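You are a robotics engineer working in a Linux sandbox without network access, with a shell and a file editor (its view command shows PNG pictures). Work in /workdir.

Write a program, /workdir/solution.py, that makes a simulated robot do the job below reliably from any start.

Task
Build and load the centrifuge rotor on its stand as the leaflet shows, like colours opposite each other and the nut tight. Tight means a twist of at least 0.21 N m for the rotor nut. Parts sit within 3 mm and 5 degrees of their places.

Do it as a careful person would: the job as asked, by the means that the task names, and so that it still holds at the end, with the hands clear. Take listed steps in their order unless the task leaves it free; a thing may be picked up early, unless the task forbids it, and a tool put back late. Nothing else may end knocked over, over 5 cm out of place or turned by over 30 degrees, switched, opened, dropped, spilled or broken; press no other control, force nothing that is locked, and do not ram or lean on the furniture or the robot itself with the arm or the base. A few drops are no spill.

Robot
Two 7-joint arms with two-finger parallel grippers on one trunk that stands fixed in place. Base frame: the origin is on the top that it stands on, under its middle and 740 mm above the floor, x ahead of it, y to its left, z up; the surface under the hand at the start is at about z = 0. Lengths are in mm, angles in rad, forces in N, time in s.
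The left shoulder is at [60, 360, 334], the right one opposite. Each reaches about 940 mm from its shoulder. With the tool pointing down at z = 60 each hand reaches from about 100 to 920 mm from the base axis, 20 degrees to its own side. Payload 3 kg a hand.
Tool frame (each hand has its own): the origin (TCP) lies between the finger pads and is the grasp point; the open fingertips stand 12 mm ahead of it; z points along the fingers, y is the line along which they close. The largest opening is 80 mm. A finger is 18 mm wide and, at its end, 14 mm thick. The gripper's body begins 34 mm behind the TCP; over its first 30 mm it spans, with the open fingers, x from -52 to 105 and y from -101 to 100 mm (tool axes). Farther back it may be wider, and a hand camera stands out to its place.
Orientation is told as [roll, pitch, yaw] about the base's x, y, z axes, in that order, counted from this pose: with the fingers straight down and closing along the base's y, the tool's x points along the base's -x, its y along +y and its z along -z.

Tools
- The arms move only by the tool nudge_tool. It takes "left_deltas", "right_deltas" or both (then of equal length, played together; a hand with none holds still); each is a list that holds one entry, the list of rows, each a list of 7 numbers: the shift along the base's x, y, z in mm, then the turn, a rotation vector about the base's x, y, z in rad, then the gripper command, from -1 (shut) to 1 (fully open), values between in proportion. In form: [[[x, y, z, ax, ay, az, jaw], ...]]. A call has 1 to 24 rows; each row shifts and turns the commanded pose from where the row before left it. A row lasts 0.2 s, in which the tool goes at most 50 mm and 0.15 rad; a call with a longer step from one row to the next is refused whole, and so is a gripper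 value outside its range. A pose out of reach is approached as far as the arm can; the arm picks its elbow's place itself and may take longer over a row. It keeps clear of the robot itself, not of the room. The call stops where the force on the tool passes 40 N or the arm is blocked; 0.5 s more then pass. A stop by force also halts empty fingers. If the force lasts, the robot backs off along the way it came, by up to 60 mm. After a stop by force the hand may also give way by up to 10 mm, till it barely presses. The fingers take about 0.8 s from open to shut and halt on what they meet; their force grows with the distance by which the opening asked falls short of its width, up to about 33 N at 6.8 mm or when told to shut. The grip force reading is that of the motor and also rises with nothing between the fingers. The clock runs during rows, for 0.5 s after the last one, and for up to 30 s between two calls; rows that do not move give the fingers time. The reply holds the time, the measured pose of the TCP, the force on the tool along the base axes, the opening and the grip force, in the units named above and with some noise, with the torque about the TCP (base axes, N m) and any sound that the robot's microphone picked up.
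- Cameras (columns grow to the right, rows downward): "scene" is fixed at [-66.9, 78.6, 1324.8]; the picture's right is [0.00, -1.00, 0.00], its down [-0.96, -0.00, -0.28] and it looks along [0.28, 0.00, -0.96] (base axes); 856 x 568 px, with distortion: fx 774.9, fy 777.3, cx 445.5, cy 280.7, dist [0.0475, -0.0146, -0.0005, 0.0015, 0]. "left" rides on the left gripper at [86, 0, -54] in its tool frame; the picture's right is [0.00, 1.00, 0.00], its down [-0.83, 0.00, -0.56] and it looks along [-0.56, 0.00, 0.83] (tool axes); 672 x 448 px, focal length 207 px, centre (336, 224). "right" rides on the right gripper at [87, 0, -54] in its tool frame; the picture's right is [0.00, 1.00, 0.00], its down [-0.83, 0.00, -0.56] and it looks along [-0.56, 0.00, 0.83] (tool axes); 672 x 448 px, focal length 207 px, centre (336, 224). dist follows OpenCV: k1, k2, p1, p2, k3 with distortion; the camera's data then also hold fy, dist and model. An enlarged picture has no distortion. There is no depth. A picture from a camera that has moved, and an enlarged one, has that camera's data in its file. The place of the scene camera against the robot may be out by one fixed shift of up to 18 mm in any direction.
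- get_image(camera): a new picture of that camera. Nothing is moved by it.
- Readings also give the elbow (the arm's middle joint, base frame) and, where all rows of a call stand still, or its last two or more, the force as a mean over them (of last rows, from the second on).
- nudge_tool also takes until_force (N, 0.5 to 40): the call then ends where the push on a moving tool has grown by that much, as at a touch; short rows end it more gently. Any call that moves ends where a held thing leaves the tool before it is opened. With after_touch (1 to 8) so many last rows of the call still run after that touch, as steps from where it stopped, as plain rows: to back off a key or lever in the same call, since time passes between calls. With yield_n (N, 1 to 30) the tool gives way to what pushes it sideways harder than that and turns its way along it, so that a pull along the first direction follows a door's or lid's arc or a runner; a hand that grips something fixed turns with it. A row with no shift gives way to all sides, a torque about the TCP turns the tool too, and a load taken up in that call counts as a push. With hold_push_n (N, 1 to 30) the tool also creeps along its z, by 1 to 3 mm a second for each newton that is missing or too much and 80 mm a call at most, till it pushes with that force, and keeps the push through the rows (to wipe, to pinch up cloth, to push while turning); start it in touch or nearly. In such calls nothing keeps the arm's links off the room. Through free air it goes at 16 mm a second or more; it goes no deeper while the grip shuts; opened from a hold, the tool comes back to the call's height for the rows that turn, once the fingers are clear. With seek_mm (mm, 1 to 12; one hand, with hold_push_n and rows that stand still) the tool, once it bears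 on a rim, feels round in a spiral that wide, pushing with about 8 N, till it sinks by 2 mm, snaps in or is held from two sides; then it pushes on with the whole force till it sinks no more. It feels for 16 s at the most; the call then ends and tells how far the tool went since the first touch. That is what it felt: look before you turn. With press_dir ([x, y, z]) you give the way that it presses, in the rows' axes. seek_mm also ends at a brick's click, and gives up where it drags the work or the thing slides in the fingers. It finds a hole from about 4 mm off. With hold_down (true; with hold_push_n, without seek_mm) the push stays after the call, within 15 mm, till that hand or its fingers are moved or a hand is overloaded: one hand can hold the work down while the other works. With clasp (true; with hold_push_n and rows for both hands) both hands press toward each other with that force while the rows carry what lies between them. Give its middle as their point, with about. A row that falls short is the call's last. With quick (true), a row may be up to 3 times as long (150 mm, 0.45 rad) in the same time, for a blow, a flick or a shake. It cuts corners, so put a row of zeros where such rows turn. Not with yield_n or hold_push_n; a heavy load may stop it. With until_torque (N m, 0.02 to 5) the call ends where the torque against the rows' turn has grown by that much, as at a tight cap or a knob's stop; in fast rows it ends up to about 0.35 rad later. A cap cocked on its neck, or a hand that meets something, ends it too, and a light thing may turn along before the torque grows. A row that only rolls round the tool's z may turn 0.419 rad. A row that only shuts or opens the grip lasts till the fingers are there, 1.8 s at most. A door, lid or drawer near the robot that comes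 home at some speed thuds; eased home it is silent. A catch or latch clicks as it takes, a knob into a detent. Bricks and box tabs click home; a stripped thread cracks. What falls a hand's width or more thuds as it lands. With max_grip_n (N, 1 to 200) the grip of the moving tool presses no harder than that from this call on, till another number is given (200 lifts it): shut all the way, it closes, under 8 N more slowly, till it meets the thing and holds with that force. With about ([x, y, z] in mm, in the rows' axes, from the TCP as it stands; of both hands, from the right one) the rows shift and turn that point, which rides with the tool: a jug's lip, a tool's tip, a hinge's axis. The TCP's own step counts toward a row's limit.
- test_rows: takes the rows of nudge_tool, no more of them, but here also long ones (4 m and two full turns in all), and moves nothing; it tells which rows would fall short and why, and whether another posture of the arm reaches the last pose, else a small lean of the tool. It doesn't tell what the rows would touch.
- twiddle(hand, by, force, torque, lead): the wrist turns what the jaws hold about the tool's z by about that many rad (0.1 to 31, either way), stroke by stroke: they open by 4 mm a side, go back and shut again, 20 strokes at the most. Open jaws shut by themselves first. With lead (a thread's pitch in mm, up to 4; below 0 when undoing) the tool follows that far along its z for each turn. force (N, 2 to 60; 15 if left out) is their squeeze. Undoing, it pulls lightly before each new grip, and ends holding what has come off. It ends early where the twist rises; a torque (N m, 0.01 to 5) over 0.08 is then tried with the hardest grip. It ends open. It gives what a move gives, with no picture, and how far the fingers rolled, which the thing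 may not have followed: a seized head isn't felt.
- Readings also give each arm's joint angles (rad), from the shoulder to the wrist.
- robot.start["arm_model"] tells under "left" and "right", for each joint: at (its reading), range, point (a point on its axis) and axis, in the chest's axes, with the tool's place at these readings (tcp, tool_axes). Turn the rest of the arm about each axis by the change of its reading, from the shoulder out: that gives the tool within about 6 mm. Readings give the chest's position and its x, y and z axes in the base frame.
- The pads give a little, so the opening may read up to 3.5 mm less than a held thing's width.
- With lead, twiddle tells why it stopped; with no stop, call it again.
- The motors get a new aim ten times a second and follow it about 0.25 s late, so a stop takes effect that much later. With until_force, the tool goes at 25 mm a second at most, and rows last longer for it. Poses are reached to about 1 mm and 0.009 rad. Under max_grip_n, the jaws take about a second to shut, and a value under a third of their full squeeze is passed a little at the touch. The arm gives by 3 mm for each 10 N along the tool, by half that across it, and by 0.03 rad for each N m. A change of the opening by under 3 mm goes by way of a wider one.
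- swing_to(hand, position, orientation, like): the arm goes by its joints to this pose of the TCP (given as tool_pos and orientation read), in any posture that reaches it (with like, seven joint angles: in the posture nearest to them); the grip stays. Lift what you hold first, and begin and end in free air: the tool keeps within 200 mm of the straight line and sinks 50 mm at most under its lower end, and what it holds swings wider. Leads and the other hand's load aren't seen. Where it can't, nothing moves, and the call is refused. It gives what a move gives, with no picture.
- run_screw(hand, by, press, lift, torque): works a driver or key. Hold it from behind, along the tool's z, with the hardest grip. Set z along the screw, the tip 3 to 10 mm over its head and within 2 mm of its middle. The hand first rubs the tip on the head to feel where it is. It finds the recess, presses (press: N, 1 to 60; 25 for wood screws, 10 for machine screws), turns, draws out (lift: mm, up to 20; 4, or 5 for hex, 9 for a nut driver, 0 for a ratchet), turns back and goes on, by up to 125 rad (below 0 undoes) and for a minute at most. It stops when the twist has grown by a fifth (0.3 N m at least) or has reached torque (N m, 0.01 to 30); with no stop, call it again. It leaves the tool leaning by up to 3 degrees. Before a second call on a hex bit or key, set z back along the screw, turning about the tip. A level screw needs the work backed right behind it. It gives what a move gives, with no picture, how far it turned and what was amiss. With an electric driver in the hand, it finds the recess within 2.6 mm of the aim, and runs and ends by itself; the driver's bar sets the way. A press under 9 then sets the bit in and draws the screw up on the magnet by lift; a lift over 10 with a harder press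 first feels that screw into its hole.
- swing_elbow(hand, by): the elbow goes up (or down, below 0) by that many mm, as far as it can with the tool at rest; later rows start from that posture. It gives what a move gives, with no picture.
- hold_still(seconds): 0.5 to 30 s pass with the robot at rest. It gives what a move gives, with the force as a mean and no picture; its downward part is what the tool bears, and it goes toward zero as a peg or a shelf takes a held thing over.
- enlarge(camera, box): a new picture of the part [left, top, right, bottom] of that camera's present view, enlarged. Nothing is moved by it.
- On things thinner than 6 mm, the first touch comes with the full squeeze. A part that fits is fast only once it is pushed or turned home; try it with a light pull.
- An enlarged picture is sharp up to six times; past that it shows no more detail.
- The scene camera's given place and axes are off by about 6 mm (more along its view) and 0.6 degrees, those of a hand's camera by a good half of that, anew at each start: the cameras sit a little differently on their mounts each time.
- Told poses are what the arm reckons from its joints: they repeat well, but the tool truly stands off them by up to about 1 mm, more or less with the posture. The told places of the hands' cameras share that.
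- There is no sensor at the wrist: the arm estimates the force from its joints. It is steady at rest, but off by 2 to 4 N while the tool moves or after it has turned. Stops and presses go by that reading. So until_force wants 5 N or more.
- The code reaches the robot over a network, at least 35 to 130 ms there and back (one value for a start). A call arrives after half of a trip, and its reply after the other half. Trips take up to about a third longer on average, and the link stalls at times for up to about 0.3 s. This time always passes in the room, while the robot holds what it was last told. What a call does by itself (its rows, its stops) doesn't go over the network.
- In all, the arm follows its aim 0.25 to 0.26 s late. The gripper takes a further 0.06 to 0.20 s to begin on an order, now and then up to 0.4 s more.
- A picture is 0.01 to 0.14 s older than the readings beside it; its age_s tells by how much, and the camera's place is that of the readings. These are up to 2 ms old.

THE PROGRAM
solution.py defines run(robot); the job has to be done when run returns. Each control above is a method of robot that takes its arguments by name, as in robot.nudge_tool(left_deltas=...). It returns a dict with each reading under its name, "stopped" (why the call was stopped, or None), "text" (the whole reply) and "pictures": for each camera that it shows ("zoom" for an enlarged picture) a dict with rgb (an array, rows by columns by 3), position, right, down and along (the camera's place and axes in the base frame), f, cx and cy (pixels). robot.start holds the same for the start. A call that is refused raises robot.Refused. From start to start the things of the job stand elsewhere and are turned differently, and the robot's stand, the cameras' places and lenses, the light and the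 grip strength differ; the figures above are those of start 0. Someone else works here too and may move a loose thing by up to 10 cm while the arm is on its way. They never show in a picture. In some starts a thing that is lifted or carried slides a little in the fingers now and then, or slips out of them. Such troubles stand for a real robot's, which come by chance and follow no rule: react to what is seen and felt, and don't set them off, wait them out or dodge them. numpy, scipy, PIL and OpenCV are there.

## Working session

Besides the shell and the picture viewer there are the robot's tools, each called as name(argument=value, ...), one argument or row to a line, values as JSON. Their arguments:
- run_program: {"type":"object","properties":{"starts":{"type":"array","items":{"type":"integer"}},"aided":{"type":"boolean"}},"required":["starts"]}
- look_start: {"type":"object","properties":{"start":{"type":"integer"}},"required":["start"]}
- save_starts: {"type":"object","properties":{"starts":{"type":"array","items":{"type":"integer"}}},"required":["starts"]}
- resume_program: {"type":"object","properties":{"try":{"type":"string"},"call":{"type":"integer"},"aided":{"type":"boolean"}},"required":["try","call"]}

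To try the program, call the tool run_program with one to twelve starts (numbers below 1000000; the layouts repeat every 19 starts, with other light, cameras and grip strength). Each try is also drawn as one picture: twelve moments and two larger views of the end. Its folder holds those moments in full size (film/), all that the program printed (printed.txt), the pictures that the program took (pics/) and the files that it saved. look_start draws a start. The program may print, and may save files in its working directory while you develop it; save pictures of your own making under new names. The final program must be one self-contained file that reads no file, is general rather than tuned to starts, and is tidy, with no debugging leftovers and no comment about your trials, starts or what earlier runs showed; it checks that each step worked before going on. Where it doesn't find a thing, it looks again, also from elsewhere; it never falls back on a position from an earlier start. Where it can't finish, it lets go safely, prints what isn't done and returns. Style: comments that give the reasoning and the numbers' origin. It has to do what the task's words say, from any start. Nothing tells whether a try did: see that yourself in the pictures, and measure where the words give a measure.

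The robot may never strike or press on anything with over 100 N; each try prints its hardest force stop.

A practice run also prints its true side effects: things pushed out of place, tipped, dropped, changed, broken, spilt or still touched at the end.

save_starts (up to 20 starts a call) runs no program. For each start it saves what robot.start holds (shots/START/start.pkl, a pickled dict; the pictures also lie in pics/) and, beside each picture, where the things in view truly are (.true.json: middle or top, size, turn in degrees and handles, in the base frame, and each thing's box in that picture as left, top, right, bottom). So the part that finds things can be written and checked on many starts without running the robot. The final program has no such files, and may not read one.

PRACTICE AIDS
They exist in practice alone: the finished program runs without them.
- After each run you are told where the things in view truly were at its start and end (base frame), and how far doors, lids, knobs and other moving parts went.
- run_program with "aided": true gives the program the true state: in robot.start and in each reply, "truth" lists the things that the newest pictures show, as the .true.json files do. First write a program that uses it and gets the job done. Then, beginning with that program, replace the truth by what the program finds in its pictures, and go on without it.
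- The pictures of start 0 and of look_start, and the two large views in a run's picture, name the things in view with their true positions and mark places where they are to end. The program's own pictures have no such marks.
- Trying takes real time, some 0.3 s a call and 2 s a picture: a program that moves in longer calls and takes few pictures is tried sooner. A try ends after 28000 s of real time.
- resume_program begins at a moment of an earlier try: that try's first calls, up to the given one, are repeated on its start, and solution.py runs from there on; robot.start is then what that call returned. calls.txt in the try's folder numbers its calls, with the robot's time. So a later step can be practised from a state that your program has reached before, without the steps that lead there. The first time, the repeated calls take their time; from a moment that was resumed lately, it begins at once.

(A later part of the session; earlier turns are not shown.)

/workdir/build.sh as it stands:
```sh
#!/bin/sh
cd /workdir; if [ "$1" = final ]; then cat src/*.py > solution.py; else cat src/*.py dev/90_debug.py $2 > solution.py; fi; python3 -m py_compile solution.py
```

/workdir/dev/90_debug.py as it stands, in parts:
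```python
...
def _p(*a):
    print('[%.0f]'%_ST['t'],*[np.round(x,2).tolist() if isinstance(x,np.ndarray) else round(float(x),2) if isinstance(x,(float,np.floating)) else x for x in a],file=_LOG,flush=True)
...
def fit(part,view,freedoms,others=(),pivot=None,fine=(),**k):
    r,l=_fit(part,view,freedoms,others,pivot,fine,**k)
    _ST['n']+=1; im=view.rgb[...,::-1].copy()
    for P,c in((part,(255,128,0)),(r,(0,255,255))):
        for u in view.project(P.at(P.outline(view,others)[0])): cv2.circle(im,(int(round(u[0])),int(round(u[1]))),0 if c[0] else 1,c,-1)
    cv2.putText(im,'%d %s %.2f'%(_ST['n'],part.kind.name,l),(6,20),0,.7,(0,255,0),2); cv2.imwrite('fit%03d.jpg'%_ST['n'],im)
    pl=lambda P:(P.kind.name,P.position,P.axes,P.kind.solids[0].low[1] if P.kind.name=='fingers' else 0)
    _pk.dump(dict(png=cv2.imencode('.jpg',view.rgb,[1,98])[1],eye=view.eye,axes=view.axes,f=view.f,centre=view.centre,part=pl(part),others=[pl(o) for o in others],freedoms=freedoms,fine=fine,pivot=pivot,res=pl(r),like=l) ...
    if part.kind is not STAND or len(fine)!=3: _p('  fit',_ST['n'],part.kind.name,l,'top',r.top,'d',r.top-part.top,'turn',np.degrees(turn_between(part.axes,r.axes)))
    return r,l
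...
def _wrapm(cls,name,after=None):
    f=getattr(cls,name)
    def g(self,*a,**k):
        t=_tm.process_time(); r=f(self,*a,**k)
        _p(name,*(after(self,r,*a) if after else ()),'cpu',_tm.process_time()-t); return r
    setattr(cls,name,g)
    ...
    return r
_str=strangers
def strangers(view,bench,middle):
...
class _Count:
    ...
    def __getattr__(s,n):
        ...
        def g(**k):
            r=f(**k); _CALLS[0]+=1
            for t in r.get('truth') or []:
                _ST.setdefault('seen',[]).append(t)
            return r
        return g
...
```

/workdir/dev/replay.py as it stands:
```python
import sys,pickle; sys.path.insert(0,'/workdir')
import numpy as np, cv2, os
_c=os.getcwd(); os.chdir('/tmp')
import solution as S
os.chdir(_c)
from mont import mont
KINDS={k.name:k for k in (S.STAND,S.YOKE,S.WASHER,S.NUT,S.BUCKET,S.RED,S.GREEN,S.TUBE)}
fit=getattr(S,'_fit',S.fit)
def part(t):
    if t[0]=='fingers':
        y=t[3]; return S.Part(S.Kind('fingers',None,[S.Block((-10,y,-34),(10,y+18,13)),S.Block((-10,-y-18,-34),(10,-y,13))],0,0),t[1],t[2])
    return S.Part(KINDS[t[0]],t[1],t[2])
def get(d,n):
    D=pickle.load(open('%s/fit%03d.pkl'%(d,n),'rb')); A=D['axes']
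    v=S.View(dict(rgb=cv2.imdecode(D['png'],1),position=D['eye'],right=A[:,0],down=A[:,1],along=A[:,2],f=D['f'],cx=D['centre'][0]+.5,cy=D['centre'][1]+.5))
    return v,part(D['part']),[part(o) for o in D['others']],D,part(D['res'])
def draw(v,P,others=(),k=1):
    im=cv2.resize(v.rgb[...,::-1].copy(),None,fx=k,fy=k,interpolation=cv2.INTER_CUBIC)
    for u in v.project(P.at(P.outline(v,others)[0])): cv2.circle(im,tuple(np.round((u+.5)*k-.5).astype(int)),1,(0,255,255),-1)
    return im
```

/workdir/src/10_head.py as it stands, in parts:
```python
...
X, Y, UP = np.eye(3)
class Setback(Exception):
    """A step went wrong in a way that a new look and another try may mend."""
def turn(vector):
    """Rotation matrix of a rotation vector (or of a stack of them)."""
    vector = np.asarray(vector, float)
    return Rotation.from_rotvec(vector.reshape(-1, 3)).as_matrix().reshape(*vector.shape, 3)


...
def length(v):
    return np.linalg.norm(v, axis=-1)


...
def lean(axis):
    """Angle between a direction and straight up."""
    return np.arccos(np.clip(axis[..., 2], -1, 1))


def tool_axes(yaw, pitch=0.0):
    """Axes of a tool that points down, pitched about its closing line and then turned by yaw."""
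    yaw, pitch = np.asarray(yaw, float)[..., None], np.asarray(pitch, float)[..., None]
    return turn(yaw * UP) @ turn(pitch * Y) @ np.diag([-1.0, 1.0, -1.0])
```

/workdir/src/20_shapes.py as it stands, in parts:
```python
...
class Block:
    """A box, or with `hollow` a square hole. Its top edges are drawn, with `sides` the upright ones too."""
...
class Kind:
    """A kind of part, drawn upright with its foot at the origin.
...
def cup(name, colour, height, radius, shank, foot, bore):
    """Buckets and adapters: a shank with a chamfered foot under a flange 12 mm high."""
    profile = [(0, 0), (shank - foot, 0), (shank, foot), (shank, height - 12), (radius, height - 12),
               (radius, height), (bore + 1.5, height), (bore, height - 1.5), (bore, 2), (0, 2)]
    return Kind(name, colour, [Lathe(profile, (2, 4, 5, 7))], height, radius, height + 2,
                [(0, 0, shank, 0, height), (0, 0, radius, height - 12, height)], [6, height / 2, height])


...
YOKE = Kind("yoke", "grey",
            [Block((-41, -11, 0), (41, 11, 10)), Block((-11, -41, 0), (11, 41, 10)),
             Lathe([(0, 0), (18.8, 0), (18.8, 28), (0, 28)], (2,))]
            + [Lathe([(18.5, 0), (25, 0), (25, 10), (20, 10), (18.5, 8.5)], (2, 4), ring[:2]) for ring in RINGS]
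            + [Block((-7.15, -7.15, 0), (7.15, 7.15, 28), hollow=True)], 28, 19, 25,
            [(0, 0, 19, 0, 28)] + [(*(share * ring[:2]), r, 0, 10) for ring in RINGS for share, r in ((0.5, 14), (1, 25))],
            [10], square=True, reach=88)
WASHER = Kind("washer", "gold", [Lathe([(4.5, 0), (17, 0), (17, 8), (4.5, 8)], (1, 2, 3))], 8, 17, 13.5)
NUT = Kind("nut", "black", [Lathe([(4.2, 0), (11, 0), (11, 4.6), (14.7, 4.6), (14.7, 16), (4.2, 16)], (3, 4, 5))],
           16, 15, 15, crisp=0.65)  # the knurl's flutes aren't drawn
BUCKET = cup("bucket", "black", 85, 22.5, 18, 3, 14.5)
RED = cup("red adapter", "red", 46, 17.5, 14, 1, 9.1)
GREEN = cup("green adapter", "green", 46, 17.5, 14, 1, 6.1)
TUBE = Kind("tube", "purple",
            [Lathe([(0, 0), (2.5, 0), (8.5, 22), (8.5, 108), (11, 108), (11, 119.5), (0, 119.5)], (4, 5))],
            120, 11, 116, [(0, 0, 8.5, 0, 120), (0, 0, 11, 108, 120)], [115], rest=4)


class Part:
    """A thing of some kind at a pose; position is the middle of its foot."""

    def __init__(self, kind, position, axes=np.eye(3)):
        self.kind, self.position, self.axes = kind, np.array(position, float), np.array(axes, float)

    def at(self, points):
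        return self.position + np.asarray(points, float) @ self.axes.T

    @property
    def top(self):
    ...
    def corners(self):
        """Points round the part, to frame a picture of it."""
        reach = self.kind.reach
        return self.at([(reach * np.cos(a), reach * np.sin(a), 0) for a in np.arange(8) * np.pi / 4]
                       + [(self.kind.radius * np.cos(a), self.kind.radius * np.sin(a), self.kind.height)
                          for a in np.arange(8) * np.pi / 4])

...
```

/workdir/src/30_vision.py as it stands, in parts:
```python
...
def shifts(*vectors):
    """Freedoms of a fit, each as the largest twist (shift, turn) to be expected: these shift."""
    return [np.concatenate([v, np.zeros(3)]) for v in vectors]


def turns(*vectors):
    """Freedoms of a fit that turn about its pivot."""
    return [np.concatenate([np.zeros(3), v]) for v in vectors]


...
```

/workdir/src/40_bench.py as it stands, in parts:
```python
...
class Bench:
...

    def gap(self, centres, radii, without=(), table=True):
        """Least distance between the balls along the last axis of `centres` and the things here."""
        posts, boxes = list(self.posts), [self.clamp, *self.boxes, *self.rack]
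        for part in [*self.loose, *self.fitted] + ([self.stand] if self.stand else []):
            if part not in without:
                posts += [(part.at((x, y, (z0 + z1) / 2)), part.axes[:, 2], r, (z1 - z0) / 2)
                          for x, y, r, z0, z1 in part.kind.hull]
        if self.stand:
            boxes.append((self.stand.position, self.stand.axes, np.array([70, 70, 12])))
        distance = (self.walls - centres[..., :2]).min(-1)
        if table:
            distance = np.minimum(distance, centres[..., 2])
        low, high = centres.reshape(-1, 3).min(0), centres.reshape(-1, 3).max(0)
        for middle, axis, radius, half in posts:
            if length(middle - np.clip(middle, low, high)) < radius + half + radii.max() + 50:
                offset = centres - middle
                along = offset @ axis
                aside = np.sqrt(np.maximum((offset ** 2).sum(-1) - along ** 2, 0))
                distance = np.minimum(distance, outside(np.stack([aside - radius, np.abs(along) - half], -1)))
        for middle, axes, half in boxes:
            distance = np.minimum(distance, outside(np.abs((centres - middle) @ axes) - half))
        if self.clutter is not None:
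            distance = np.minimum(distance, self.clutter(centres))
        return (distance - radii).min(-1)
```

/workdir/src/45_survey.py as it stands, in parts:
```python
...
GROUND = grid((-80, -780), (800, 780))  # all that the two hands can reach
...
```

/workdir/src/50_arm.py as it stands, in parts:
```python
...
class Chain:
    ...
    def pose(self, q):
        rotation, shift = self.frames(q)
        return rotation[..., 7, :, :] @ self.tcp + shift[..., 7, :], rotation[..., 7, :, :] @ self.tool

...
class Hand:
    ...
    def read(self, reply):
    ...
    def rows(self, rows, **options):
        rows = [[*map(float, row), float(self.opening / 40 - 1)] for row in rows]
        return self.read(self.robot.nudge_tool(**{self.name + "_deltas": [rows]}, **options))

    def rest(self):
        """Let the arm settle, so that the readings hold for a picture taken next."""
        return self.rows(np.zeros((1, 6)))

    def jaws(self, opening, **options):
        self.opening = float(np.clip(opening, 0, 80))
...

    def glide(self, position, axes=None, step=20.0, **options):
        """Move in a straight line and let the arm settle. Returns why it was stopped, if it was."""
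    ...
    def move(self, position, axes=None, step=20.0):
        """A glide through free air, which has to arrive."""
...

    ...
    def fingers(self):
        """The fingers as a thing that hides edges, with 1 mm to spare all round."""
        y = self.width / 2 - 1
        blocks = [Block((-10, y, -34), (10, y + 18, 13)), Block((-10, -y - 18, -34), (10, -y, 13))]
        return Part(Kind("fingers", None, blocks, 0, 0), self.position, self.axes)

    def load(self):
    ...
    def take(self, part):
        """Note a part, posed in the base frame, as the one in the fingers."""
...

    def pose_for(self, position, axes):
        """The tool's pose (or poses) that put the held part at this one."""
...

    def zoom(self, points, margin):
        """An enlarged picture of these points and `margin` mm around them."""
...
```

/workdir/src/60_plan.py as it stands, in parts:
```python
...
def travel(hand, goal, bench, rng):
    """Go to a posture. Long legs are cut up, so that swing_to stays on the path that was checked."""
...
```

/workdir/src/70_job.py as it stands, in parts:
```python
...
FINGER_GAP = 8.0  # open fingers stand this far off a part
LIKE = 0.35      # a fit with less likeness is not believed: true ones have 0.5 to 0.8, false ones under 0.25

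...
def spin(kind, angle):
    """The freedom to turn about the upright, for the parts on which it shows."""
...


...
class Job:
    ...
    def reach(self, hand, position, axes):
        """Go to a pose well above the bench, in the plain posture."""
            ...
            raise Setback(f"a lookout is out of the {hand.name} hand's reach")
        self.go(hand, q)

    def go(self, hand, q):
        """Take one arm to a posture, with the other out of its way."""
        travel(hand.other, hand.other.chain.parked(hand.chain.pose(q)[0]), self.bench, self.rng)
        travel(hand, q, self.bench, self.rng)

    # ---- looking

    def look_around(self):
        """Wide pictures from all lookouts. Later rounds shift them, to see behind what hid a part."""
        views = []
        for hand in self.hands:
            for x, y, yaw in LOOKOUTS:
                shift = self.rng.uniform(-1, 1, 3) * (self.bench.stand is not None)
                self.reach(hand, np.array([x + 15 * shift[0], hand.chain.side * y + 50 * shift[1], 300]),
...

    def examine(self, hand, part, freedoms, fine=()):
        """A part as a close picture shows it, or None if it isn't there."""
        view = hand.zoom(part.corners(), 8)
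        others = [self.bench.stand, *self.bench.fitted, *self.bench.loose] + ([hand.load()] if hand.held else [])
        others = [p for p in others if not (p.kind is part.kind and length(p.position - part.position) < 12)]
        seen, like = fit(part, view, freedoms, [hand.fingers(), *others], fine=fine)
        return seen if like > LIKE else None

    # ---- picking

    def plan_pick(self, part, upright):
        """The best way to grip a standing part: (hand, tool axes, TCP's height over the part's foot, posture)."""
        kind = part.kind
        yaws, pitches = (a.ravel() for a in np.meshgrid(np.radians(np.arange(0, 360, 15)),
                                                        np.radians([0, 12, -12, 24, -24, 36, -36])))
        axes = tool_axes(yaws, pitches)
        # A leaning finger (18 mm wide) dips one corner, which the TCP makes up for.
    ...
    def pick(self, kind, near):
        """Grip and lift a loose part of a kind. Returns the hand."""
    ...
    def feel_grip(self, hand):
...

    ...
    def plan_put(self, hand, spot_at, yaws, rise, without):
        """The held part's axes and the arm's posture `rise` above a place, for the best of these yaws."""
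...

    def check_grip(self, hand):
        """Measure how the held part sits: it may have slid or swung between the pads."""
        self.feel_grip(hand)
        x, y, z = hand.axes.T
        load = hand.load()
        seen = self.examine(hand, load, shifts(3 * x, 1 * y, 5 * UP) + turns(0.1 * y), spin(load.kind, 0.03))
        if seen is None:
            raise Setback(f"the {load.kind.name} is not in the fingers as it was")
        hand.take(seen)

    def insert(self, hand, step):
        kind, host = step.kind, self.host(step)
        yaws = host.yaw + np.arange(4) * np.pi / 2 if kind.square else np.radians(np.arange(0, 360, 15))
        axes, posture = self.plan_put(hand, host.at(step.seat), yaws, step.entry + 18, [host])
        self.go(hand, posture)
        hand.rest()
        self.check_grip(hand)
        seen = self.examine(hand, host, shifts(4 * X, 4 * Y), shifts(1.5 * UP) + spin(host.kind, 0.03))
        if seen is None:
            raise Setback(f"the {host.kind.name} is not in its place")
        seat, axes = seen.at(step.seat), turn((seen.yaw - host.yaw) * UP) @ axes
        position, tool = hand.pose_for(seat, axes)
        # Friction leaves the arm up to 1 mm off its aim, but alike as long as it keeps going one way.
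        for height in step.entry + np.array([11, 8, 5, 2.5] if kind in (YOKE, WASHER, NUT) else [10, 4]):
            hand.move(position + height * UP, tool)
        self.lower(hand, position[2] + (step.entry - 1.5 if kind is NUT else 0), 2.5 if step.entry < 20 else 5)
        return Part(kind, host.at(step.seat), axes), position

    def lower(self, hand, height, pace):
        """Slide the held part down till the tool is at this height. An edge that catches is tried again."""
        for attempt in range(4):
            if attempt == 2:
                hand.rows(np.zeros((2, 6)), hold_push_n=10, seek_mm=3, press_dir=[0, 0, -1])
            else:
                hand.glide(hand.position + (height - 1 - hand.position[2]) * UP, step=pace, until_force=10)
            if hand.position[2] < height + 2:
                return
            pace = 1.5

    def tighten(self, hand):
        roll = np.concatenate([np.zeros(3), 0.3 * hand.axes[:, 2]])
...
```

```bash
cd /workdir; python3 - <<'E'
def sub(f,a,b,c=1):
    s=open(f).read(); assert a in s,(f,a); open(f,'w').write(s.replace(a,b,c))
f='src/20_shapes.py'
sub(f,'''under a flange 12 mm high."""
    profile = [(0, 0), (shank - foot, 0), (shank, foot), (shank, height - 12), (radius, height - 12),
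''','''under a flange 12 mm high."""
    profile = [(0, 0), (shank - foot, 0), (shank, foot), (shank, height - 11.7), (radius, height - 11.7),
''')
sub(f,"[(4.5, 0), (17, 0), (17, 8), (4.5, 8)]","[(4.5, 0), (16.83, 0), (16.83, 8), (4.5, 8)]")
sub(f,"[(4.2, 0), (11, 0), (11, 4.6), (14.7, 4.6), (14.7, 16), (4.2, 16)]","[(4.3, 0), (11, 0), (11, 4.7), (14.8, 4.7), (14.8, 16), (4.3, 16)]")
sub(f,"16, 15, 15, crisp","16, 15, 16, crisp")
sub(f,"85, 22.5, 18, 3, 14.5)","85, 22.35, 17.4, 4.2, 14.45)")
sub(f,"46, 17.5, 14, 1, 9.1)","46, 17.4, 14, 1.8, 9.1)")
sub(f,"46, 17.5, 14, 1, 6.1)","46, 17.4, 14, 1.8, 6.1)")
sub(f,"(8.5, 22), (8.5, 108), (11, 108), (11, 119.5), (0, 119.5)]","(8.3, 22), (8.3, 108.5), (10.85, 108.5), (10.85, 119.5), (0, 119.5)]")
sub(f,"[115], rest=4)","[115],\n            rest=4, crisp=0.8)  # the clear body hardly shows")
sub(f,'''

class Part:''','''

def screen(*blocks):
    """A kind of thing that matters only in what it hides."""
    return Kind("screen", None, blocks, 0, 0)


class Part:''')
f='src/50_arm.py'
sub(f,'''        blocks = [Block((-10, y, -34), (10, y + 18, 13)), Block((-10, -y - 18, -34), (10, -y, 13))]
        return Part(Kind("fingers", None, blocks, 0, 0), self.position, self.axes)
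''','''        return Part(screen(Block((-10, y, -34), (10, y + 18, 13)), Block((-10, -y - 18, -34), (10, -y, 13))),
                    self.position, self.axes)
''')
f='src/40_bench.py'
sub(f,'''    def gap(self, centres''','''    def screens(self, part):
        """All that may hide something of a part."""
        things = [self.stand, *self.fitted, *self.loose]
        return ([thing for thing in things if thing.kind is not part.kind or length(thing.top - part.top) > 12]
                + [Part(screen(Block(-half, half)), middle, axes) for middle, axes, half in self.rack])

    def gap(self, centres''')
f='dev/90_debug.py'
sub(f,"P.kind.solids[0].low[1] if P.kind.name=='fingers' else 0)","[(b.low,b.high) for b in P.kind.solids] if P.kind.name=='screen' else 0)")
sub('dev/replay.py',"    if t[0]=='fingers':","    if t[0]=='screen': return S.Part(S.screen(*[S.Block(*b) for b in t[3]]),t[1],t[2])\n    if t[0]=='fingers':")

s=open('src/70_job.py').read()
a=s.index("    def go(self, hand, q):"); b=s.index("    # ---- looking")
s=s[:a]+'''    def go(self, hand, q):
        """Take one arm to a posture, with the other out of its way."""
        other, work = hand.other, hand.chain.pose(q)[0]
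        parked = other.chain.parked(work)
        if parked[0] != 0 or np.abs(other.q - parked)[[1, 3, 5]].max() > 0.1:  # far off, any twist will do
            travel(other, parked, self.bench, self.rng)
        travel(hand, q, self.bench, self.rng)

'''+s[b:]
a=s.index("    def examine(self"); b=s.index("    # ---- picking")
s=s[:a]+'''    def examine(self, hand, part, freedoms, fine=(), margin=8):
        """A part as a close picture shows it, or None if it isn't there."""
        others = [hand.fingers(), *self.bench.screens(part)]
        if hand.held and hand.held.kind is not part.kind:
            others.append(hand.load())
        seen, like = fit(part, hand.zoom(part.corners(), margin), freedoms, others, fine=fine)
        return seen if like > LIKE else None

'''+s[b:]
a=s.index("    def check_grip(self")
s=s[:a]+'''    def check_grip(self, hand):
        """Measure how the held part sits: it may have slid or swung between the pads."""
        hand.rest()
        self.feel_grip(hand)
        x, y, z = hand.axes.T
        load = hand.load()
        for play in (1, 3):
            seen = self.examine(hand, load, shifts(3 * play * x, y, 5 * play * UP) + turns(0.1 * play * y),
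                                spin(load.kind, 0.03), 8 * play)
            if seen:
                return hand.take(seen)
        raise Setback(f"the {load.kind.name} is not in the fingers as it was")

    def lower(self, hand, height, pace):
        """Slide the held part down till the tool is at this height. Tells whether it got there.

        An edge that catches is tried once more, slowly, before the hand feels round for the hole.
        """
        for attempt in range(3):
            if attempt == 2:
                self.seek(hand)
            hand.glide(hand.position + (height - 1 - hand.position[2]) * UP, step=1.5 if attempt else pace,
                       until_force=10)
            if hand.position[2] < height + 2:
                return True
        return False

    def seek(self, hand):
        hand.rows(np.zeros((2, 6)), hold_push_n=10, seek_mm=3, press_dir=[0, 0, -1])

    def insert(self, hand, step):
        """Bring the held part into its seat, the nut onto the first turn of its thread. Returns it as seated."""
        kind, host = step.kind, self.host(step)
        yaws = host.yaw + np.arange(4) * np.pi / 2 if kind.square else np.radians(np.arange(0, 360, 15))
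        axes, posture = self.plan_put(hand, host.at(step.seat), yaws, step.entry + 18, [host])
        self.go(hand, posture)
        for _ in range(3):
            self.check_grip(hand)
            seen = self.examine(hand, host, shifts(4 * X, 4 * Y), shifts(1.5 * UP) + spin(host.kind, 0.03))
            if seen is None:
                raise Setback(f"the {host.kind.name} is not in its place")
            position, tool = hand.pose_for(seen.at(step.seat), turn((seen.yaw - host.yaw) * UP) @ axes)
            for height in step.entry + np.array([10, 6, 3] if kind in (YOKE, WASHER, NUT) else [10, 4]):
                hand.move(position + height * UP, tool)  # each stage makes up for what the last one missed
            if kind is NUT:
                hand.glide(hand.position - 5.5 * UP, step=2, until_force=8)
                self.seek(hand)
                arrived = hand.position[2] < position[2] + step.entry - 1
            else:
                arrived = self.lower(hand, position[2], 2.5 if step.entry < 20 else 5)
            self.feel_grip(hand)
            if arrived:
                return Part(kind, host.at(step.seat), turn(host.yaw * UP))
            hand.move(hand.position + (position[2] + step.entry + 18 - hand.position[2]) * UP, step=8)
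        raise Setback(f"the {kind.name} does not go in")

    def tighten(self, hand, seated):
        """Run the nut down and pull it tight."""
        roll = np.concatenate([np.zeros(3), 0.3 * hand.axes[:, 2]])
        for _ in range(2):  # half a turn under a light push catches the thread, before the jaws first open
            hand.rows([roll] * 5, hold_push_n=5)
        nut, hand.held = hand.load(), None
        for _ in range(8):
            reply = hand.read(self.robot.twiddle(hand=hand.name, by=15, force=15, torque=TIGHT, lead=LEAD))
            hand.opening = hand.width
            rolled = reply["fingers rolled"] * LEAD / (2 * np.pi)
            height = max(nut.position[2] - rolled - seated.position[2], 0)
            nut = self.examine(hand, Part(NUT, seated.position + height * UP), shifts(2 * X, 2 * Y, 4 * UP))
            if nut is None:
                raise Setback("the nut is not on its thread")
            if reply["stopped"] and "torque" in reply["stopped"] and nut.position[2] < seated.position[2] + 1.5:
                return
            # The strokes let the fingers creep down the nut, toward the washer.
            hand.move(hand.position + (nut.position[2] + NUT.hold - hand.position[2]) * UP)
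        raise Setback("the nut does not come tight")

    def let_go(self, hand, kind):
        hand.held = None
        hand.jaws(2 * (kind.radius + FINGER_GAP))
        hand.move(hand.position + 30 * UP, step=12)

    def confirm(self, hand, seated):
        """See that a part lies in its seat; if that doesn't show, look from two more sides."""
        for yaw in (None, -0.4, -2.0):
            if yaw is not None:
                self.reach(hand, seated.top + 70 * UP, tool_axes(hand.chain.side * yaw))
                hand.rest()
            seen = self.examine(hand, seated, shifts(3 * X, 3 * Y, 6 * UP), spin(seated.kind, 0.03))
            if seen and length(seen.top - seated.top) < 3.5:
                return
        raise Setback(f"the {seated.kind.name} is not in its seat")

    def put_down(self, hand):
        """Stand the held part on the roomiest piece of the bench that both hands reach with ease."""
        kind = hand.held.kind
        spots = GROUND[::5, ::5].reshape(-1, 3)
        spots = spots[(np.abs(spots[:, 0] - 340) < 110) & (np.abs(spots[:, 1]) < 300)]
        room = self.bench.gap(spots[:, None] + np.outer([10, 50, 90], UP), np.zeros(3), table=False)
        place = spots[np.argmax(np.minimum(room, 120) - 0.1 * np.abs(spots[:, 1]))]
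        axes, posture = self.plan_put(hand, place, np.radians(np.arange(0, 360, 15)), 30, [])
        self.go(hand, posture)
        position, tool = hand.pose_for(place, axes)
        hand.glide(position - 3 * UP, tool, step=4, until_force=6)
        self.let_go(hand, kind)
        self.bench.loose.append(Part(kind, place, axes))

    # ---- the steps

    def do(self, step):
        kind = step.kind
        hand = self.pick(kind, self.host(step).at(step.seat))
        if kind is NUT and lean(-hand.held.axes[:, 2]) > 0.05:  # only an upright grip can twiddle it
            self.put_down(hand)
            hand = self.pick(kind, self.host(step).at(step.seat))
        seated = self.insert(hand, step)
        if kind is NUT:
            self.tighten(hand, seated)
        self.let_go(hand, kind)
        self.confirm(hand, seated)
        step.part = seated
        self.bench.fitted.append(seated)

    def recover(self):
        """Get clear of whatever went wrong, free the hands and see how things stand."""
        for hand in self.hands:
            if hand.held is None and hand.opening == 0:
                hand.jaws(max(hand.width + 2 * FINGER_GAP, 40))
            if hand.position[2] < 200:
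                hand.glide(hand.position + 60 * UP, step=10, until_force=15)
        for hand in self.hands:
            if hand.held:
                self.put_down(hand)
        self.look_around()


def run(robot):
    job = Job(robot)
    for hand in job.hands:
        hand.move(hand.position + max(330 - hand.position[2], 5) * UP, step=40)
    job.look_around()
    work(job)


def work(job):
    for step in job.steps:
        for attempt in range(3 * (step.part is None)):
            try:
                if attempt:
                    job.recover()
                job.do(step)
                break
            except Setback as setback:
                print("SETBACK", setback)
                if attempt == 2:
                    return
'''
s=s.replace('''LIKE = 0.35 ''','''LEAD = 1.25      # the spindle's thread is M8
TIGHT = 0.3      # N m
LIKE = 0.35 ''')
open('src/70_job.py','w').write(s)
f='dev/90_debug.py'
sub(f,'''            for t in r.get('truth') or []:
                _ST.setdefault('seen',[]).append(t)
''','''            T=r.get('truth') or []
            for t in (T.get('things',[]) if isinstance(T,dict) else T):
                if isinstance(t,dict) and any(w in t['name'] for w in ('rotor','tube','washer')):
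                    key=(t['name'],*np.round(np.array(t['centre'])/6).tolist(),round(t.get('tilt',0)/5))
                    if t.get('tilt',0)>8 and key not in _ST['truth']: _p('  TRUTH tilted',t['name'],t['centre'],t['tilt'],t['yaw'])
                    _ST['truth'][key]=1
''')
sub(f,"_str=strangers","_wrapm(Job,'put_down',lambda s,r,hand:[s.bench.loose[-1].position])\n_str=strangers")
E
./build.sh
```

```text
(no output)
```

run_program(
  starts=[20,21,22,24],
  aided=true,
)

```text
start 20: the program ran to its end; ended at 940 s after 502 calls; force stops 0; side effects: none; picture: runs/022_start20/film.png
truly, at the start (base frame, mm): rotor yoke middle [314.0, 179.0, 14.0], turned -90.0 degrees; clamp washer middle [90.0, 62.0, 4.0], turned 144.0 degrees; rotor bucket middle [403.0, -147.0, 43.0], turned -173.0 degrees; tube adapter middle [9.0, -133.0, 23.0], turned 106.0 degrees; rotor bucket middle [164.0, -4.0, 43.0], turned 176.0 degrees; tube adapter middle [96.0, -159.0, 23.0], turned 128.0 degrees; rotor bucket middle [324.0, -205.0, 43.0], turned -143.0 degrees; tube adapter middle [261.0, -273.0, 23.0], turned -15.0 degrees; rotor bucket middle [194.0, -181.0, 43.0], turned -155.0 degrees; tube adapter middle [304.0, -344.0, 23.0], turned -126.0 degrees; purple-capped tube middle [383.0, 298.0, 64.0], turned -103.0 degrees; purple-capped tube middle [394.0, 345.0, 64.0], turned -103.0 degrees; rotor nut middle [106.0, 199.0, 8.0], turned -96.0 degrees; leaflet middle [578.0, -24.0, 133.0], turned -92.0 degrees; carton of wipes middle [595.0, -390.0, 38.0], turned -90.0 degrees; carton of seals middle [480.0, -395.0, 20.0], turned -90.0 degrees
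truly, at the end (base frame, mm): rotor yoke middle [315.0, -10.0, 114.0], turned -91.0 degrees; clamp washer middle [314.0, -11.0, 132.0], turned 23.0 degrees; rotor bucket middle [377.0, -12.0, 80.0], turned -144.0 degrees; tube adapter middle [314.0, -73.0, 111.0], turned 31.0 degrees; rotor bucket middle [315.0, 52.0, 80.0], turned -65.0 degrees; tube adapter middle [377.0, -12.0, 111.0], turned -127.0 degrees; rotor bucket middle [314.0, -73.0, 80.0], turned -145.0 degrees; tube adapter middle [316.0, 53.0, 111.0], turned 24.0 degrees; rotor bucket middle [252.0, -10.0, 80.0], turned -125.0 degrees; tube adapter middle [252.0, -10.0, 111.0], turned -97.0 degrees; purple-capped tube middle [316.0, 54.0, 103.0], turned -96.0 degrees; purple-capped tube middle [55.0, 269.0, 9.0], turned 11.0 degrees; rotor nut middle [315.0, -10.0, 144.0], turned -157.0 degrees; rotor stand middle [315.0, -10.0, 73.0], turned -91.0 degrees; leaflet middle [578.0, -24.0, 133.0], turned -92.0 degrees; carton of seals middle [480.0, -395.0, 20.0], turned -90.0 degrees
SETBACK things have been moved near the bucket
SETBACK the tube is not in its seat
SETBACK the tube is not in its seat
SETBACK no tube is to be seen where a hand can get at it

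start 21: the program ran to its end; ended at 856 s after 483 calls; force stops 0; side effects: none; picture: runs/022_start21/film.png
truly, at the start (base frame, mm): rotor yoke middle [364.0, 285.0, 14.0], turned -93.0 degrees; clamp washer middle [208.0, 220.0, 4.0], turned 56.0 degrees; rotor bucket middle [220.0, 54.0, 43.0], turned -122.0 degrees; tube adapter middle [182.0, -93.0, 23.0], turned 56.0 degrees; rotor bucket middle [174.0, -183.0, 43.0], turned 119.0 degrees; tube adapter middle [433.0, -205.0, 23.0], turned 89.0 degrees; rotor bucket middle [298.0, -297.0, 43.0], turned 118.0 degrees; tube adapter middle [472.0, -136.0, 23.0], turned 107.0 degrees; rotor bucket middle [356.0, -159.0, 43.0], turned -98.0 degrees; tube adapter middle [318.0, -88.0, 23.0], turned -83.0 degrees; purple-capped tube middle [420.0, 412.0, 64.0], turned -95.0 degrees; purple-capped tube middle [423.0, 460.0, 64.0], turned -95.0 degrees; rotor nut middle [287.0, 419.0, 8.0], turned 34.0 degrees; leaflet middle [616.0, 99.0, 133.0], turned -92.0 degrees; carton of wipes middle [645.0, -290.0, 38.0], turned -90.0 degrees; tube stand middle [421.0, 436.0, 33.0], turned -95.0 degrees
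truly, at the end (base frame, mm): rotor yoke middle [365.0, 90.0, 114.0], turned -90.0 degrees; clamp washer middle [365.0, 89.0, 132.0], turned 17.0 degrees; rotor bucket middle [429.0, 90.0, 80.0], turned -137.0 degrees; tube adapter middle [366.0, 152.0, 111.0], turned 86.0 degrees; rotor bucket middle [303.0, 90.0, 79.0], turned 149.0 degrees; tube adapter middle [302.0, 90.0, 111.0], turned 98.0 degrees; rotor bucket middle [366.0, 27.0, 80.0], turned 147.0 degrees; tube adapter middle [367.0, 27.0, 111.0], turned 108.0 degrees; rotor bucket middle [365.0, 153.0, 79.0], turned -87.0 degrees; tube adapter middle [429.0, 89.0, 111.0], turned -52.0 degrees; purple-capped tube middle [365.0, 152.0, 103.0], turned 174.0 degrees; purple-capped tube middle [289.0, -90.0, 9.0], turned -99.0 degrees; rotor nut middle [365.0, 90.0, 144.0], turned -169.0 degrees; rotor stand middle [365.0, 90.0, 73.0], turned -90.0 degrees; carton of seals middle [530.0, -295.0, 20.0], turned -90.0 degrees
SETBACK the right arm was stopped on its way (stopped (right hand): the held thing left the tool; the commanded pose is now the measured one)
SETBACK the tube is not in its seat
SETBACK the left arm was stopped on its way (None)
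SETBACK no tube is to be seen where a hand can get at it

start 22: the program ran to its end; ended at 734 s after 315 calls; force stops 0; side effects: none; picture: runs/022_start22/film.png
truly, at the start (base frame, mm): rotor yoke middle [329.0, 177.0, 14.0], turned -92.0 degrees; clamp washer middle [320.0, 381.0, 4.0], turned -27.0 degrees; rotor bucket middle [462.0, -155.0, 43.0], turned 177.0 degrees; tube adapter middle [472.0, -2.0, 23.0], turned -106.0 degrees; rotor bucket middle [373.0, -177.0, 43.0], turned -155.0 degrees; tube adapter middle [256.0, -100.0, 23.0], turned -93.0 degrees; rotor bucket middle [371.0, -427.0, 43.0], turned 42.0 degrees; tube adapter middle [185.0, 37.0, 23.0], turned 153.0 degrees; rotor bucket middle [305.0, -291.0, 43.0], turned -124.0 degrees; tube adapter middle [113.0, -56.0, 23.0], turned -9.0 degrees; purple-capped tube middle [478.0, 265.0, 64.0], turned -76.0 degrees; purple-capped tube middle [467.0, 311.0, 64.0], turned -76.0 degrees; rotor nut middle [98.0, 170.0, 8.0], turned -102.0 degrees; leaflet middle [615.0, -59.0, 133.0], turned -90.0 degrees; carton of seals middle [530.0, -395.0, 20.0], turned -90.0 degrees; carton of wipes middle [645.0, -390.0, 38.0], turned -90.0 degrees
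truly, at the end (base frame, mm): rotor yoke middle [365.0, -10.0, 114.0], turned -92.0 degrees; clamp washer middle [365.0, -11.0, 132.0], turned -61.0 degrees; rotor bucket middle [428.0, -12.0, 80.0], turned -155.0 degrees; tube adapter middle [472.0, -2.0, 23.0], turned -106.0 degrees; rotor bucket middle [368.0, 53.0, 80.0], turned -156.0 degrees; tube adapter middle [256.0, -100.0, 23.0], turned -93.0 degrees; rotor bucket middle [364.0, -73.0, 80.0], turned 101.0 degrees; tube adapter middle [367.0, 53.0, 111.0], turned 152.0 degrees; rotor bucket middle [302.0, -8.0, 80.0], turned -95.0 degrees; tube adapter middle [113.0, -56.0, 23.0], turned -9.0 degrees; purple-capped tube middle [478.0, 265.0, 64.0], turned -76.0 degrees; purple-capped tube middle [467.0, 311.0, 64.0], turned -76.0 degrees; rotor nut middle [365.0, -11.0, 144.0], turned 139.0 degrees; rotor stand middle [365.0, -11.0, 73.0], turned -92.0 degrees; leaflet middle [615.0, -59.0, 133.0], turned -90.0 degrees
SETBACK no red adapter is to be seen where a hand can get at it
SETBACK the left arm was stopped on its way (stopped (left hand): the arm was blocked (forearm on something outside); the commanded pose is now the measured one)
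SETBACK no red adapter is to be seen where a hand can get at it

start 24: the program ran to its end; ended at 760 s after 428 calls; force stops 0; side effects: none; picture: runs/022_start24/film.png
truly, at the start (base frame, mm): rotor yoke middle [233.0, 341.0, 14.0], turned 17.0 degrees; clamp washer middle [363.0, 183.0, 4.0], turned 68.0 degrees; rotor bucket middle [233.0, -201.0, 43.0], turned -10.0 degrees; tube adapter middle [314.0, -269.0, 23.0], turned -98.0 degrees; rotor bucket middle [489.0, -16.0, 43.0], turned 55.0 degrees; tube adapter middle [390.0, -152.0, 23.0], turned -102.0 degrees; rotor bucket middle [468.0, -177.0, 43.0], turned 172.0 degrees; tube adapter middle [246.0, -270.0, 23.0], turned 132.0 degrees; rotor bucket middle [359.0, -398.0, 43.0], turned -129.0 degrees; tube adapter middle [276.0, 125.0, 23.0], turned 126.0 degrees; purple-capped tube middle [413.0, 267.0, 64.0], turned -102.0 degrees; purple-capped tube middle [422.0, 314.0, 64.0], turned -102.0 degrees; rotor nut middle [161.0, 13.0, 8.0], turned 65.0 degrees; tube stand middle [417.0, 290.0, 33.0], turned -102.0 degrees; leaflet middle [642.0, -5.0, 133.0], turned -89.0 degrees; carton of spares middle [645.0, 440.0, 30.0], turned -90.0 degrees
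truly, at the end (base frame, mm): rotor yoke middle [365.0, -10.0, 114.0], turned -90.0 degrees; clamp washer middle [366.0, -10.0, 132.0], turned 53.0 degrees; rotor bucket middle [301.0, -11.0, 80.0], turned 20.0 degrees; tube adapter middle [365.0, 52.0, 111.0], turned -96.0 degrees; rotor bucket middle [428.0, -10.0, 80.0], turned -50.0 degrees; tube adapter middle [429.0, -10.0, 111.0], turned -132.0 degrees; rotor bucket middle [364.0, 52.0, 80.0], turned -155.0 degrees; tube adapter middle [365.0, -74.0, 111.0], turned 147.0 degrees; rotor bucket middle [365.0, -74.0, 80.0], turned -114.0 degrees; tube adapter middle [302.0, -11.0, 111.0], turned -159.0 degrees; purple-capped tube middle [365.0, 53.0, 103.0], turned -96.0 degrees; purple-capped tube middle [468.0, 117.0, 9.0], turned 108.0 degrees; rotor nut middle [365.0, -10.0, 144.0], turned 133.0 degrees; rotor stand middle [365.0, -10.0, 73.0], turned -90.0 degrees; leaflet middle [642.0, -5.0, 133.0], turned -89.0 degrees; tube stand middle [417.0, 290.0, 33.0], turned -102.0 degrees
SETBACK the tube is not in its seat
SETBACK the left arm was stopped on its way (stopped (left hand): the arm was blocked (forearm on something outside); the commanded pose is now the measured one)
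SETBACK the tube is not in its seat
```

```bash
cd /workdir; for r in 20 21; do echo == $r; awk '/STEP 11/{p=1} p' runs/022_start$r/log.txt | cut -c1-240 | grep -v "^\S* *look_around" | head -70; done
```

```text
== 20
[746] STEP 11 tube call 382
[746] plan_pick tube [382.37, 298.2, 4.0] right yaw 60.0 lean 0.0 [1.12, 0.75, 0.0, 1.38, 0.0, 1.01, 0.07] cpu 0.39
[758]   fit 60 tube 0.51 top [382.07, 298.06, 124.0] d [-0.3, -0.15, 0.0] turn [0.0, 0.0, 0.0]
[760]   glide right at [382.5, 297.7, 146.0] miss [0.43, -0.36, 0.0] rot [-0.31, -0.08, -0.3] F [0.3, 0.8, 0.8] w 38.5
[762]   glide right at [381.6, 298.4, 120.0] miss [-0.47, 0.34, 0.0] rot [0.21, 0.01, 0.22] F [-0.5, 0.4, 0.7] w 38.5
[765]   glide right at [381.3, 298.1, 195.1] miss [-0.2, -0.3, 0.2] rot 0 F [-0.6, -0.1, -0.2] w 20.8
[765] plan_put held [0.36, -0.9, 115.9] [1.02, -0.1, -0.0, 2.37, 0.0, 0.87, -0.03] cpu 0.06
[770]   fit 61 tube 0.83 top [315.07, 55.39, 268.26] d [0.1, 1.94, -3.24] turn [-0.82, 0.47, 0.0]
[770] check_grip held [0.61, -0.03, 119.13] tilt 1.12 cpu 0.41
[770]   fit 62 red adapter 0.83 top [315.37, 53.23, 134.48] d [0.31, 0.05, 0.48] turn [0.0, 0.0, 0.0]
[771]   glide right at [314.7, 51.5, 264.0] miss [-0.01, -0.15, 0.4] rot [0.01, 0.06, 0.06] F [-1.7, -0.5, -0.3] w 20.8
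[772]   glide right at [314.6, 51.9, 257.5] miss [-0.11, 0.25, -0.1] rot [-0.01, 0.14, 0.06] F [-0.3, -0.8, 0.4] w 20.8
[775]   glide right at [314.7, 51.5, 208.7] miss [0.1, -0.4, 0.1] rot 0 F [0.0, 0.4, -0.4] w 20.8
[778]   glide right at [314.6, 51.5, 238.8] miss [-0.1, 0.0, 0.1] rot 0 F [0.4, 0.4, -0.5] w 37.7
[778]   fit 63 tube 0.16 top [314.83, 51.64, 202.06] d [-0.24, -1.54, -7.94] turn [0.0, 0.0, 0.0]
[780]   fit 64 tube 0.14 top [313.12, 51.76, 215.62] d [-1.94, -1.42, 5.62] turn [0.0, 0.0, 0.0]
[785]   fit 65 tube 0.18 top [315.75, 51.85, 212.58] d [0.69, -1.34, 2.58] turn [0.0, 0.0, 0.0]
[785] PRINT SETBACK the tube is not in its seat
[830] STEP 11 tube call 440
[830] plan_pick tube [393.26, 344.74, 4.0] right yaw 60.0 lean 0.0 [1.13, 0.96, 0.0, 1.02, 0.0, 1.17, 0.08] cpu 0.24
[842]   fit 66 tube 0.62 top [393.32, 344.87, 124.0] d [0.06, 0.13, 0.0] turn [0.0, 0.0, 0.0]
[843]   glide right at [393.5, 344.3, 145.6] miss [0.18, -0.57, -0.4] rot [-0.23, -0.06, -0.01] F [0.3, 0.1, -0.9] w 37.7
[845]   glide right at [393.2, 345.2, 120.5] miss [-0.12, 0.33, 0.5] rot [0.16, 0.04, -0.01] F [-0.6, 0.6, 1.2] w 37.7
[848]   glide right at [393.4, 344.5, 195.2] miss [0.2, -0.7, -0.4] rot 0 F [-0.4, 1.0, 0.3] w 20.8
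[848] plan_put held [0.46, -0.5, 116.6] [1.02, -0.1, -0.0, 2.37, 0.0, 0.88, -0.03] cpu 0.04
[851]   TRUTH tilted tube adapter [315.0, 51.0, 115.0] 11 16.0
[851]   TRUTH tilted purple-capped tube [316.0, 53.0, 106.0] 15 -103.0
[854]   fit 67 tube 0.76 top [315.49, 55.26, 269.1] d [0.17, 1.29, -3.4] turn [0.27, -0.16, -0.0]
[854] check_grip held [-1.39, -0.01, 120.0] tilt 0.23 cpu 0.38
[854]   fit 68 red adapter 0.36 top [313.43, 49.34, 134.18] d [-1.63, -3.85, 0.18] turn [0.0, 0.0, 0.0]
[854]   TRUTH tilted tube adapter [315.0, 51.0, 116.0] 13 16.0
[856]   glide right at [313.4, 48.3, 263.7] miss [0.26, -0.08, -0.49] rot [-0.02, 0.14, -0.0] F [0.7, 1.3, 0.5] w 20.8
[857]   glide right at [312.5, 48.7, 259.1] miss [-0.64, 0.32, 0.91] rot [0.02, -0.01, -0.0] F [-0.2, 1.4, 2.5] w 20.8
[857]   TRUTH tilted purple-capped tube [318.0, 58.0, 195.0] 10 -104.0
[858]   STOP right stopped in row 4 (right hand): the force on the tool changed by as much as was asked; the commanded pose now lies on the row's line, as far along as the tool got [313.3, 49.7, 252.7] F [1.3, 0.5, 1.5] w 20.8 []
[858]   glide right at [313.3, 49.7, 252.7] miss [0.8, 1.0, 43.51] rot 0 F [1.3, 0.5, 1.5] w 20.8
[860]   STOP right stopped in row 5 (right hand): the force on the tool changed by as much as was asked; the commanded pose now lies on the row's line, as far along as the tool got [313.0, 48.9, 251.3] F [-0.6, 0.6, -0.2] w 20.8 []
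[860]   glide right at [313.0, 48.9, 251.3] miss [-0.3, -0.8, 42.11] rot 0 F [-0.6, 0.6, -0.2] w 20.8
[860]   TRUTH tilted purple-capped tube [329.0, 78.0, 131.0] 36 -100.0
[884]   TRUTH tilted purple-capped tube [329.0, 76.0, 158.0] 35 -101.0
[889]   glide right at [312.9, 48.6, 206.4] miss [-0.5, -0.9, -2.79] rot 0 F [0.9, -0.7, 0.3] w 20.8
[889]   TRUTH tilted purple-capped tube [272.0, 200.0, 9.0] 88 -43.0
[890]   TRUTH tilted purple-capped tube [117.0, 272.0, 9.0] 88 -2.0
[892]   glide right at [312.6, 48.3, 236.2] miss [-0.3, -0.3, -0.1] rot 0 F [0.4, -1.3, -0.1] w 37.7
[892]   TRUTH tilted purple-capped tube [111.0, 273.0, 9.0] 88 -3.0
[892]   fit 69 tube 0.21 top [315.32, 52.02, 201.98] d [0.25, -1.16, -8.02] turn [0.0, 0.0, 0.0]
[892]   TRUTH tilted purple-capped tube [55.0, 269.0, 9.0] 88 11.0
[895]   fit 70 tube 0.18 top [311.21, 51.06, 217.84] d [-3.85, -2.12, 7.84] turn [0.0, 0.0, 0.0]
[899]   fit 71 tube 0.2 top [318.27, 49.66, 216.39] d [3.21, -3.53, 6.39] turn [0.0, 0.0, 0.0]
[899] PRINT SETBACK the tube is not in its seat
[940] STEP 11 tube call 500
[940] PRINT SETBACK no tube is to be seen where a hand can get at it
== 21
[717] STEP 11 tube call 383
[717] plan_pick tube [420.52, 411.65, 4.0] left yaw 60.0 lean 0.0 [-0.14, -0.23, -0.0, 2.83, -0.0, 0.53, 0.91] cpu 0.26
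[723]   fit 61 tube 0.83 top [419.37, 412.04, 124.0] d [-1.14, 0.39, 0.0] turn [0.0, 0.0, 0.0]
[725]   glide left at [419.1, 411.9, 145.6] miss [-0.27, -0.14, -0.4] rot [0.06, 0.1, -0.13] F [-0.4, 0.9, 0.5] w 38.1
[727]   glide left at [419.4, 412.1, 119.9] miss [0.03, 0.06, -0.1] rot [0.0, 0.0, 0.39] F [0.2, -1.5, 1.3] w 38.1
[730]   glide left at [419.3, 412.1, 195.1] miss [-0.1, -0.1, 0.2] rot 0 F [-0.5, -1.0, -0.6] w 21.1
[730] plan_put held [0.15, -0.06, 115.9] [0.6, -0.47, -0.0, 2.72, -0.0, 0.89, 0.08] cpu 0.05
[734]   fit 62 tube 0.7 top [366.56, 152.0, 271.16] d [1.32, -0.63, -0.94] turn [0.03, 0.05, -0.0]
[734] check_grip held [-1.18, 0.05, 116.84] tilt 0.06 cpu 0.41
[734]   fit 63 red adapter 0.82 top [365.43, 152.32, 135.16] d [0.25, -0.43, 1.16] turn [0.0, 0.0, 0.0]
[736]   glide left at [364.4, 153.3, 261.9] miss [0.13, 0.37, -0.1] rot [0.03, 0.05, 0.1] F [0.2, -1.4, -1.2] w 21.1
[737]   glide left at [364.1, 152.3, 256.0] miss [-0.17, -0.63, -0.0] rot [0.03, 0.05, -0.01] F [-0.3, -0.5, -0.3] w 21.1
[740]   glide left at [363.9, 152.7, 206.6] miss [-0.2, 0.4, -0.4] rot 0 F [0.3, -1.2, 0.1] w 21.1
[742]   glide left at [364.1, 152.8, 236.6] miss [0.2, 0.0, -0.1] rot 0 F [-0.6, 0.0, -2.2] w 38.1
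[742]   fit 64 tube 0.13 top [362.68, 156.06, 204.1] d [-2.5, 3.3, -5.9] turn [0.0, 0.0, 0.0]
[744]   fit 65 tube 0.19 top [362.16, 153.99, 202.84] d [-3.02, 1.23, -7.16] turn [0.0, 0.0, 0.0]
[748]   fit 66 tube 0.22 top [365.35, 153.23, 208.91] d [0.18, 0.47, -1.09] turn [0.0, 0.0, 0.0]
[748] PRINT SETBACK the tube is not in its seat
[786] STEP 11 tube call 436
[786] plan_pick tube [424.28, 459.98, 4.0] left yaw 15.0 lean 0.0 [-0.27, -0.19, -0.0, 2.79, -0.0, 0.54, -0.01] cpu 0.32
[802]   fit 67 tube 0.78 top [423.59, 460.02, 124.0] d [-0.69, 0.04, 0.0] turn [0.0, 0.0, 0.0]
[803]   glide left at [423.3, 459.5, 146.5] miss [-0.29, -0.52, 0.5] rot [0.31, -0.04, 0.01] F [0.3, -1.4, 0.7] w 38.1
[805]   glide left at [423.2, 460.3, 120.2] miss [-0.39, 0.28, 0.2] rot [-0.17, -0.04, 0.13] F [0.1, 0.1, -0.7] w 38.1
[808]   glide left at [423.7, 460.4, 195.1] miss [0.5, 0.1, -0.1] rot 0 F [0.7, 0.3, -2.6] w 20.8
[808] plan_put held [-0.07, -0.03, 116.2] [0.6, -0.47, -0.0, 2.72, 0.0, 0.89, -0.19] cpu 0.05
[812] PRINT SETBACK the left arm was stopped on its way (None)
[812] plan_put held [-0.07, -0.03, 116.2] [1.2, 0.13, 0.0, 2.46, 0.01, 0.55, 0.15] cpu 0.05
[821]   STOP left stopped in row 10 (left hand): the force on the tool changed by as much as was asked; the commanded pose now lies on the row's line, as far along as the tool got [235.8, -89.7, 114.6] F [0.0, 1.9, 1.5] w 20.8 []
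[821]   glide left at [235.8, -89.7, 114.6] miss [0.63, -0.15, 1.4] rot [-0.07, -0.11, -0.0] F [0.0, 1.9, 1.5] w 20.8
[822]   TRUTH tilted purple-capped tube [290.0, -90.0, 10.0] 87 -101.0
[824]   glide left at [235.8, -89.2, 144.8] miss [0.1, 0.5, 0.2] rot 0 F [0.3, 1.8, -0.7] w 37.8
[824] put_down [235.0, -90.0, 0.0] cpu 0.35
[824]   TRUTH tilted purple-capped tube [289.0, -90.0, 9.0] 88 -99.0
[856] STEP 11 tube call 483
[856] PRINT SETBACK no tube is to be seen where a hand can get at it
```

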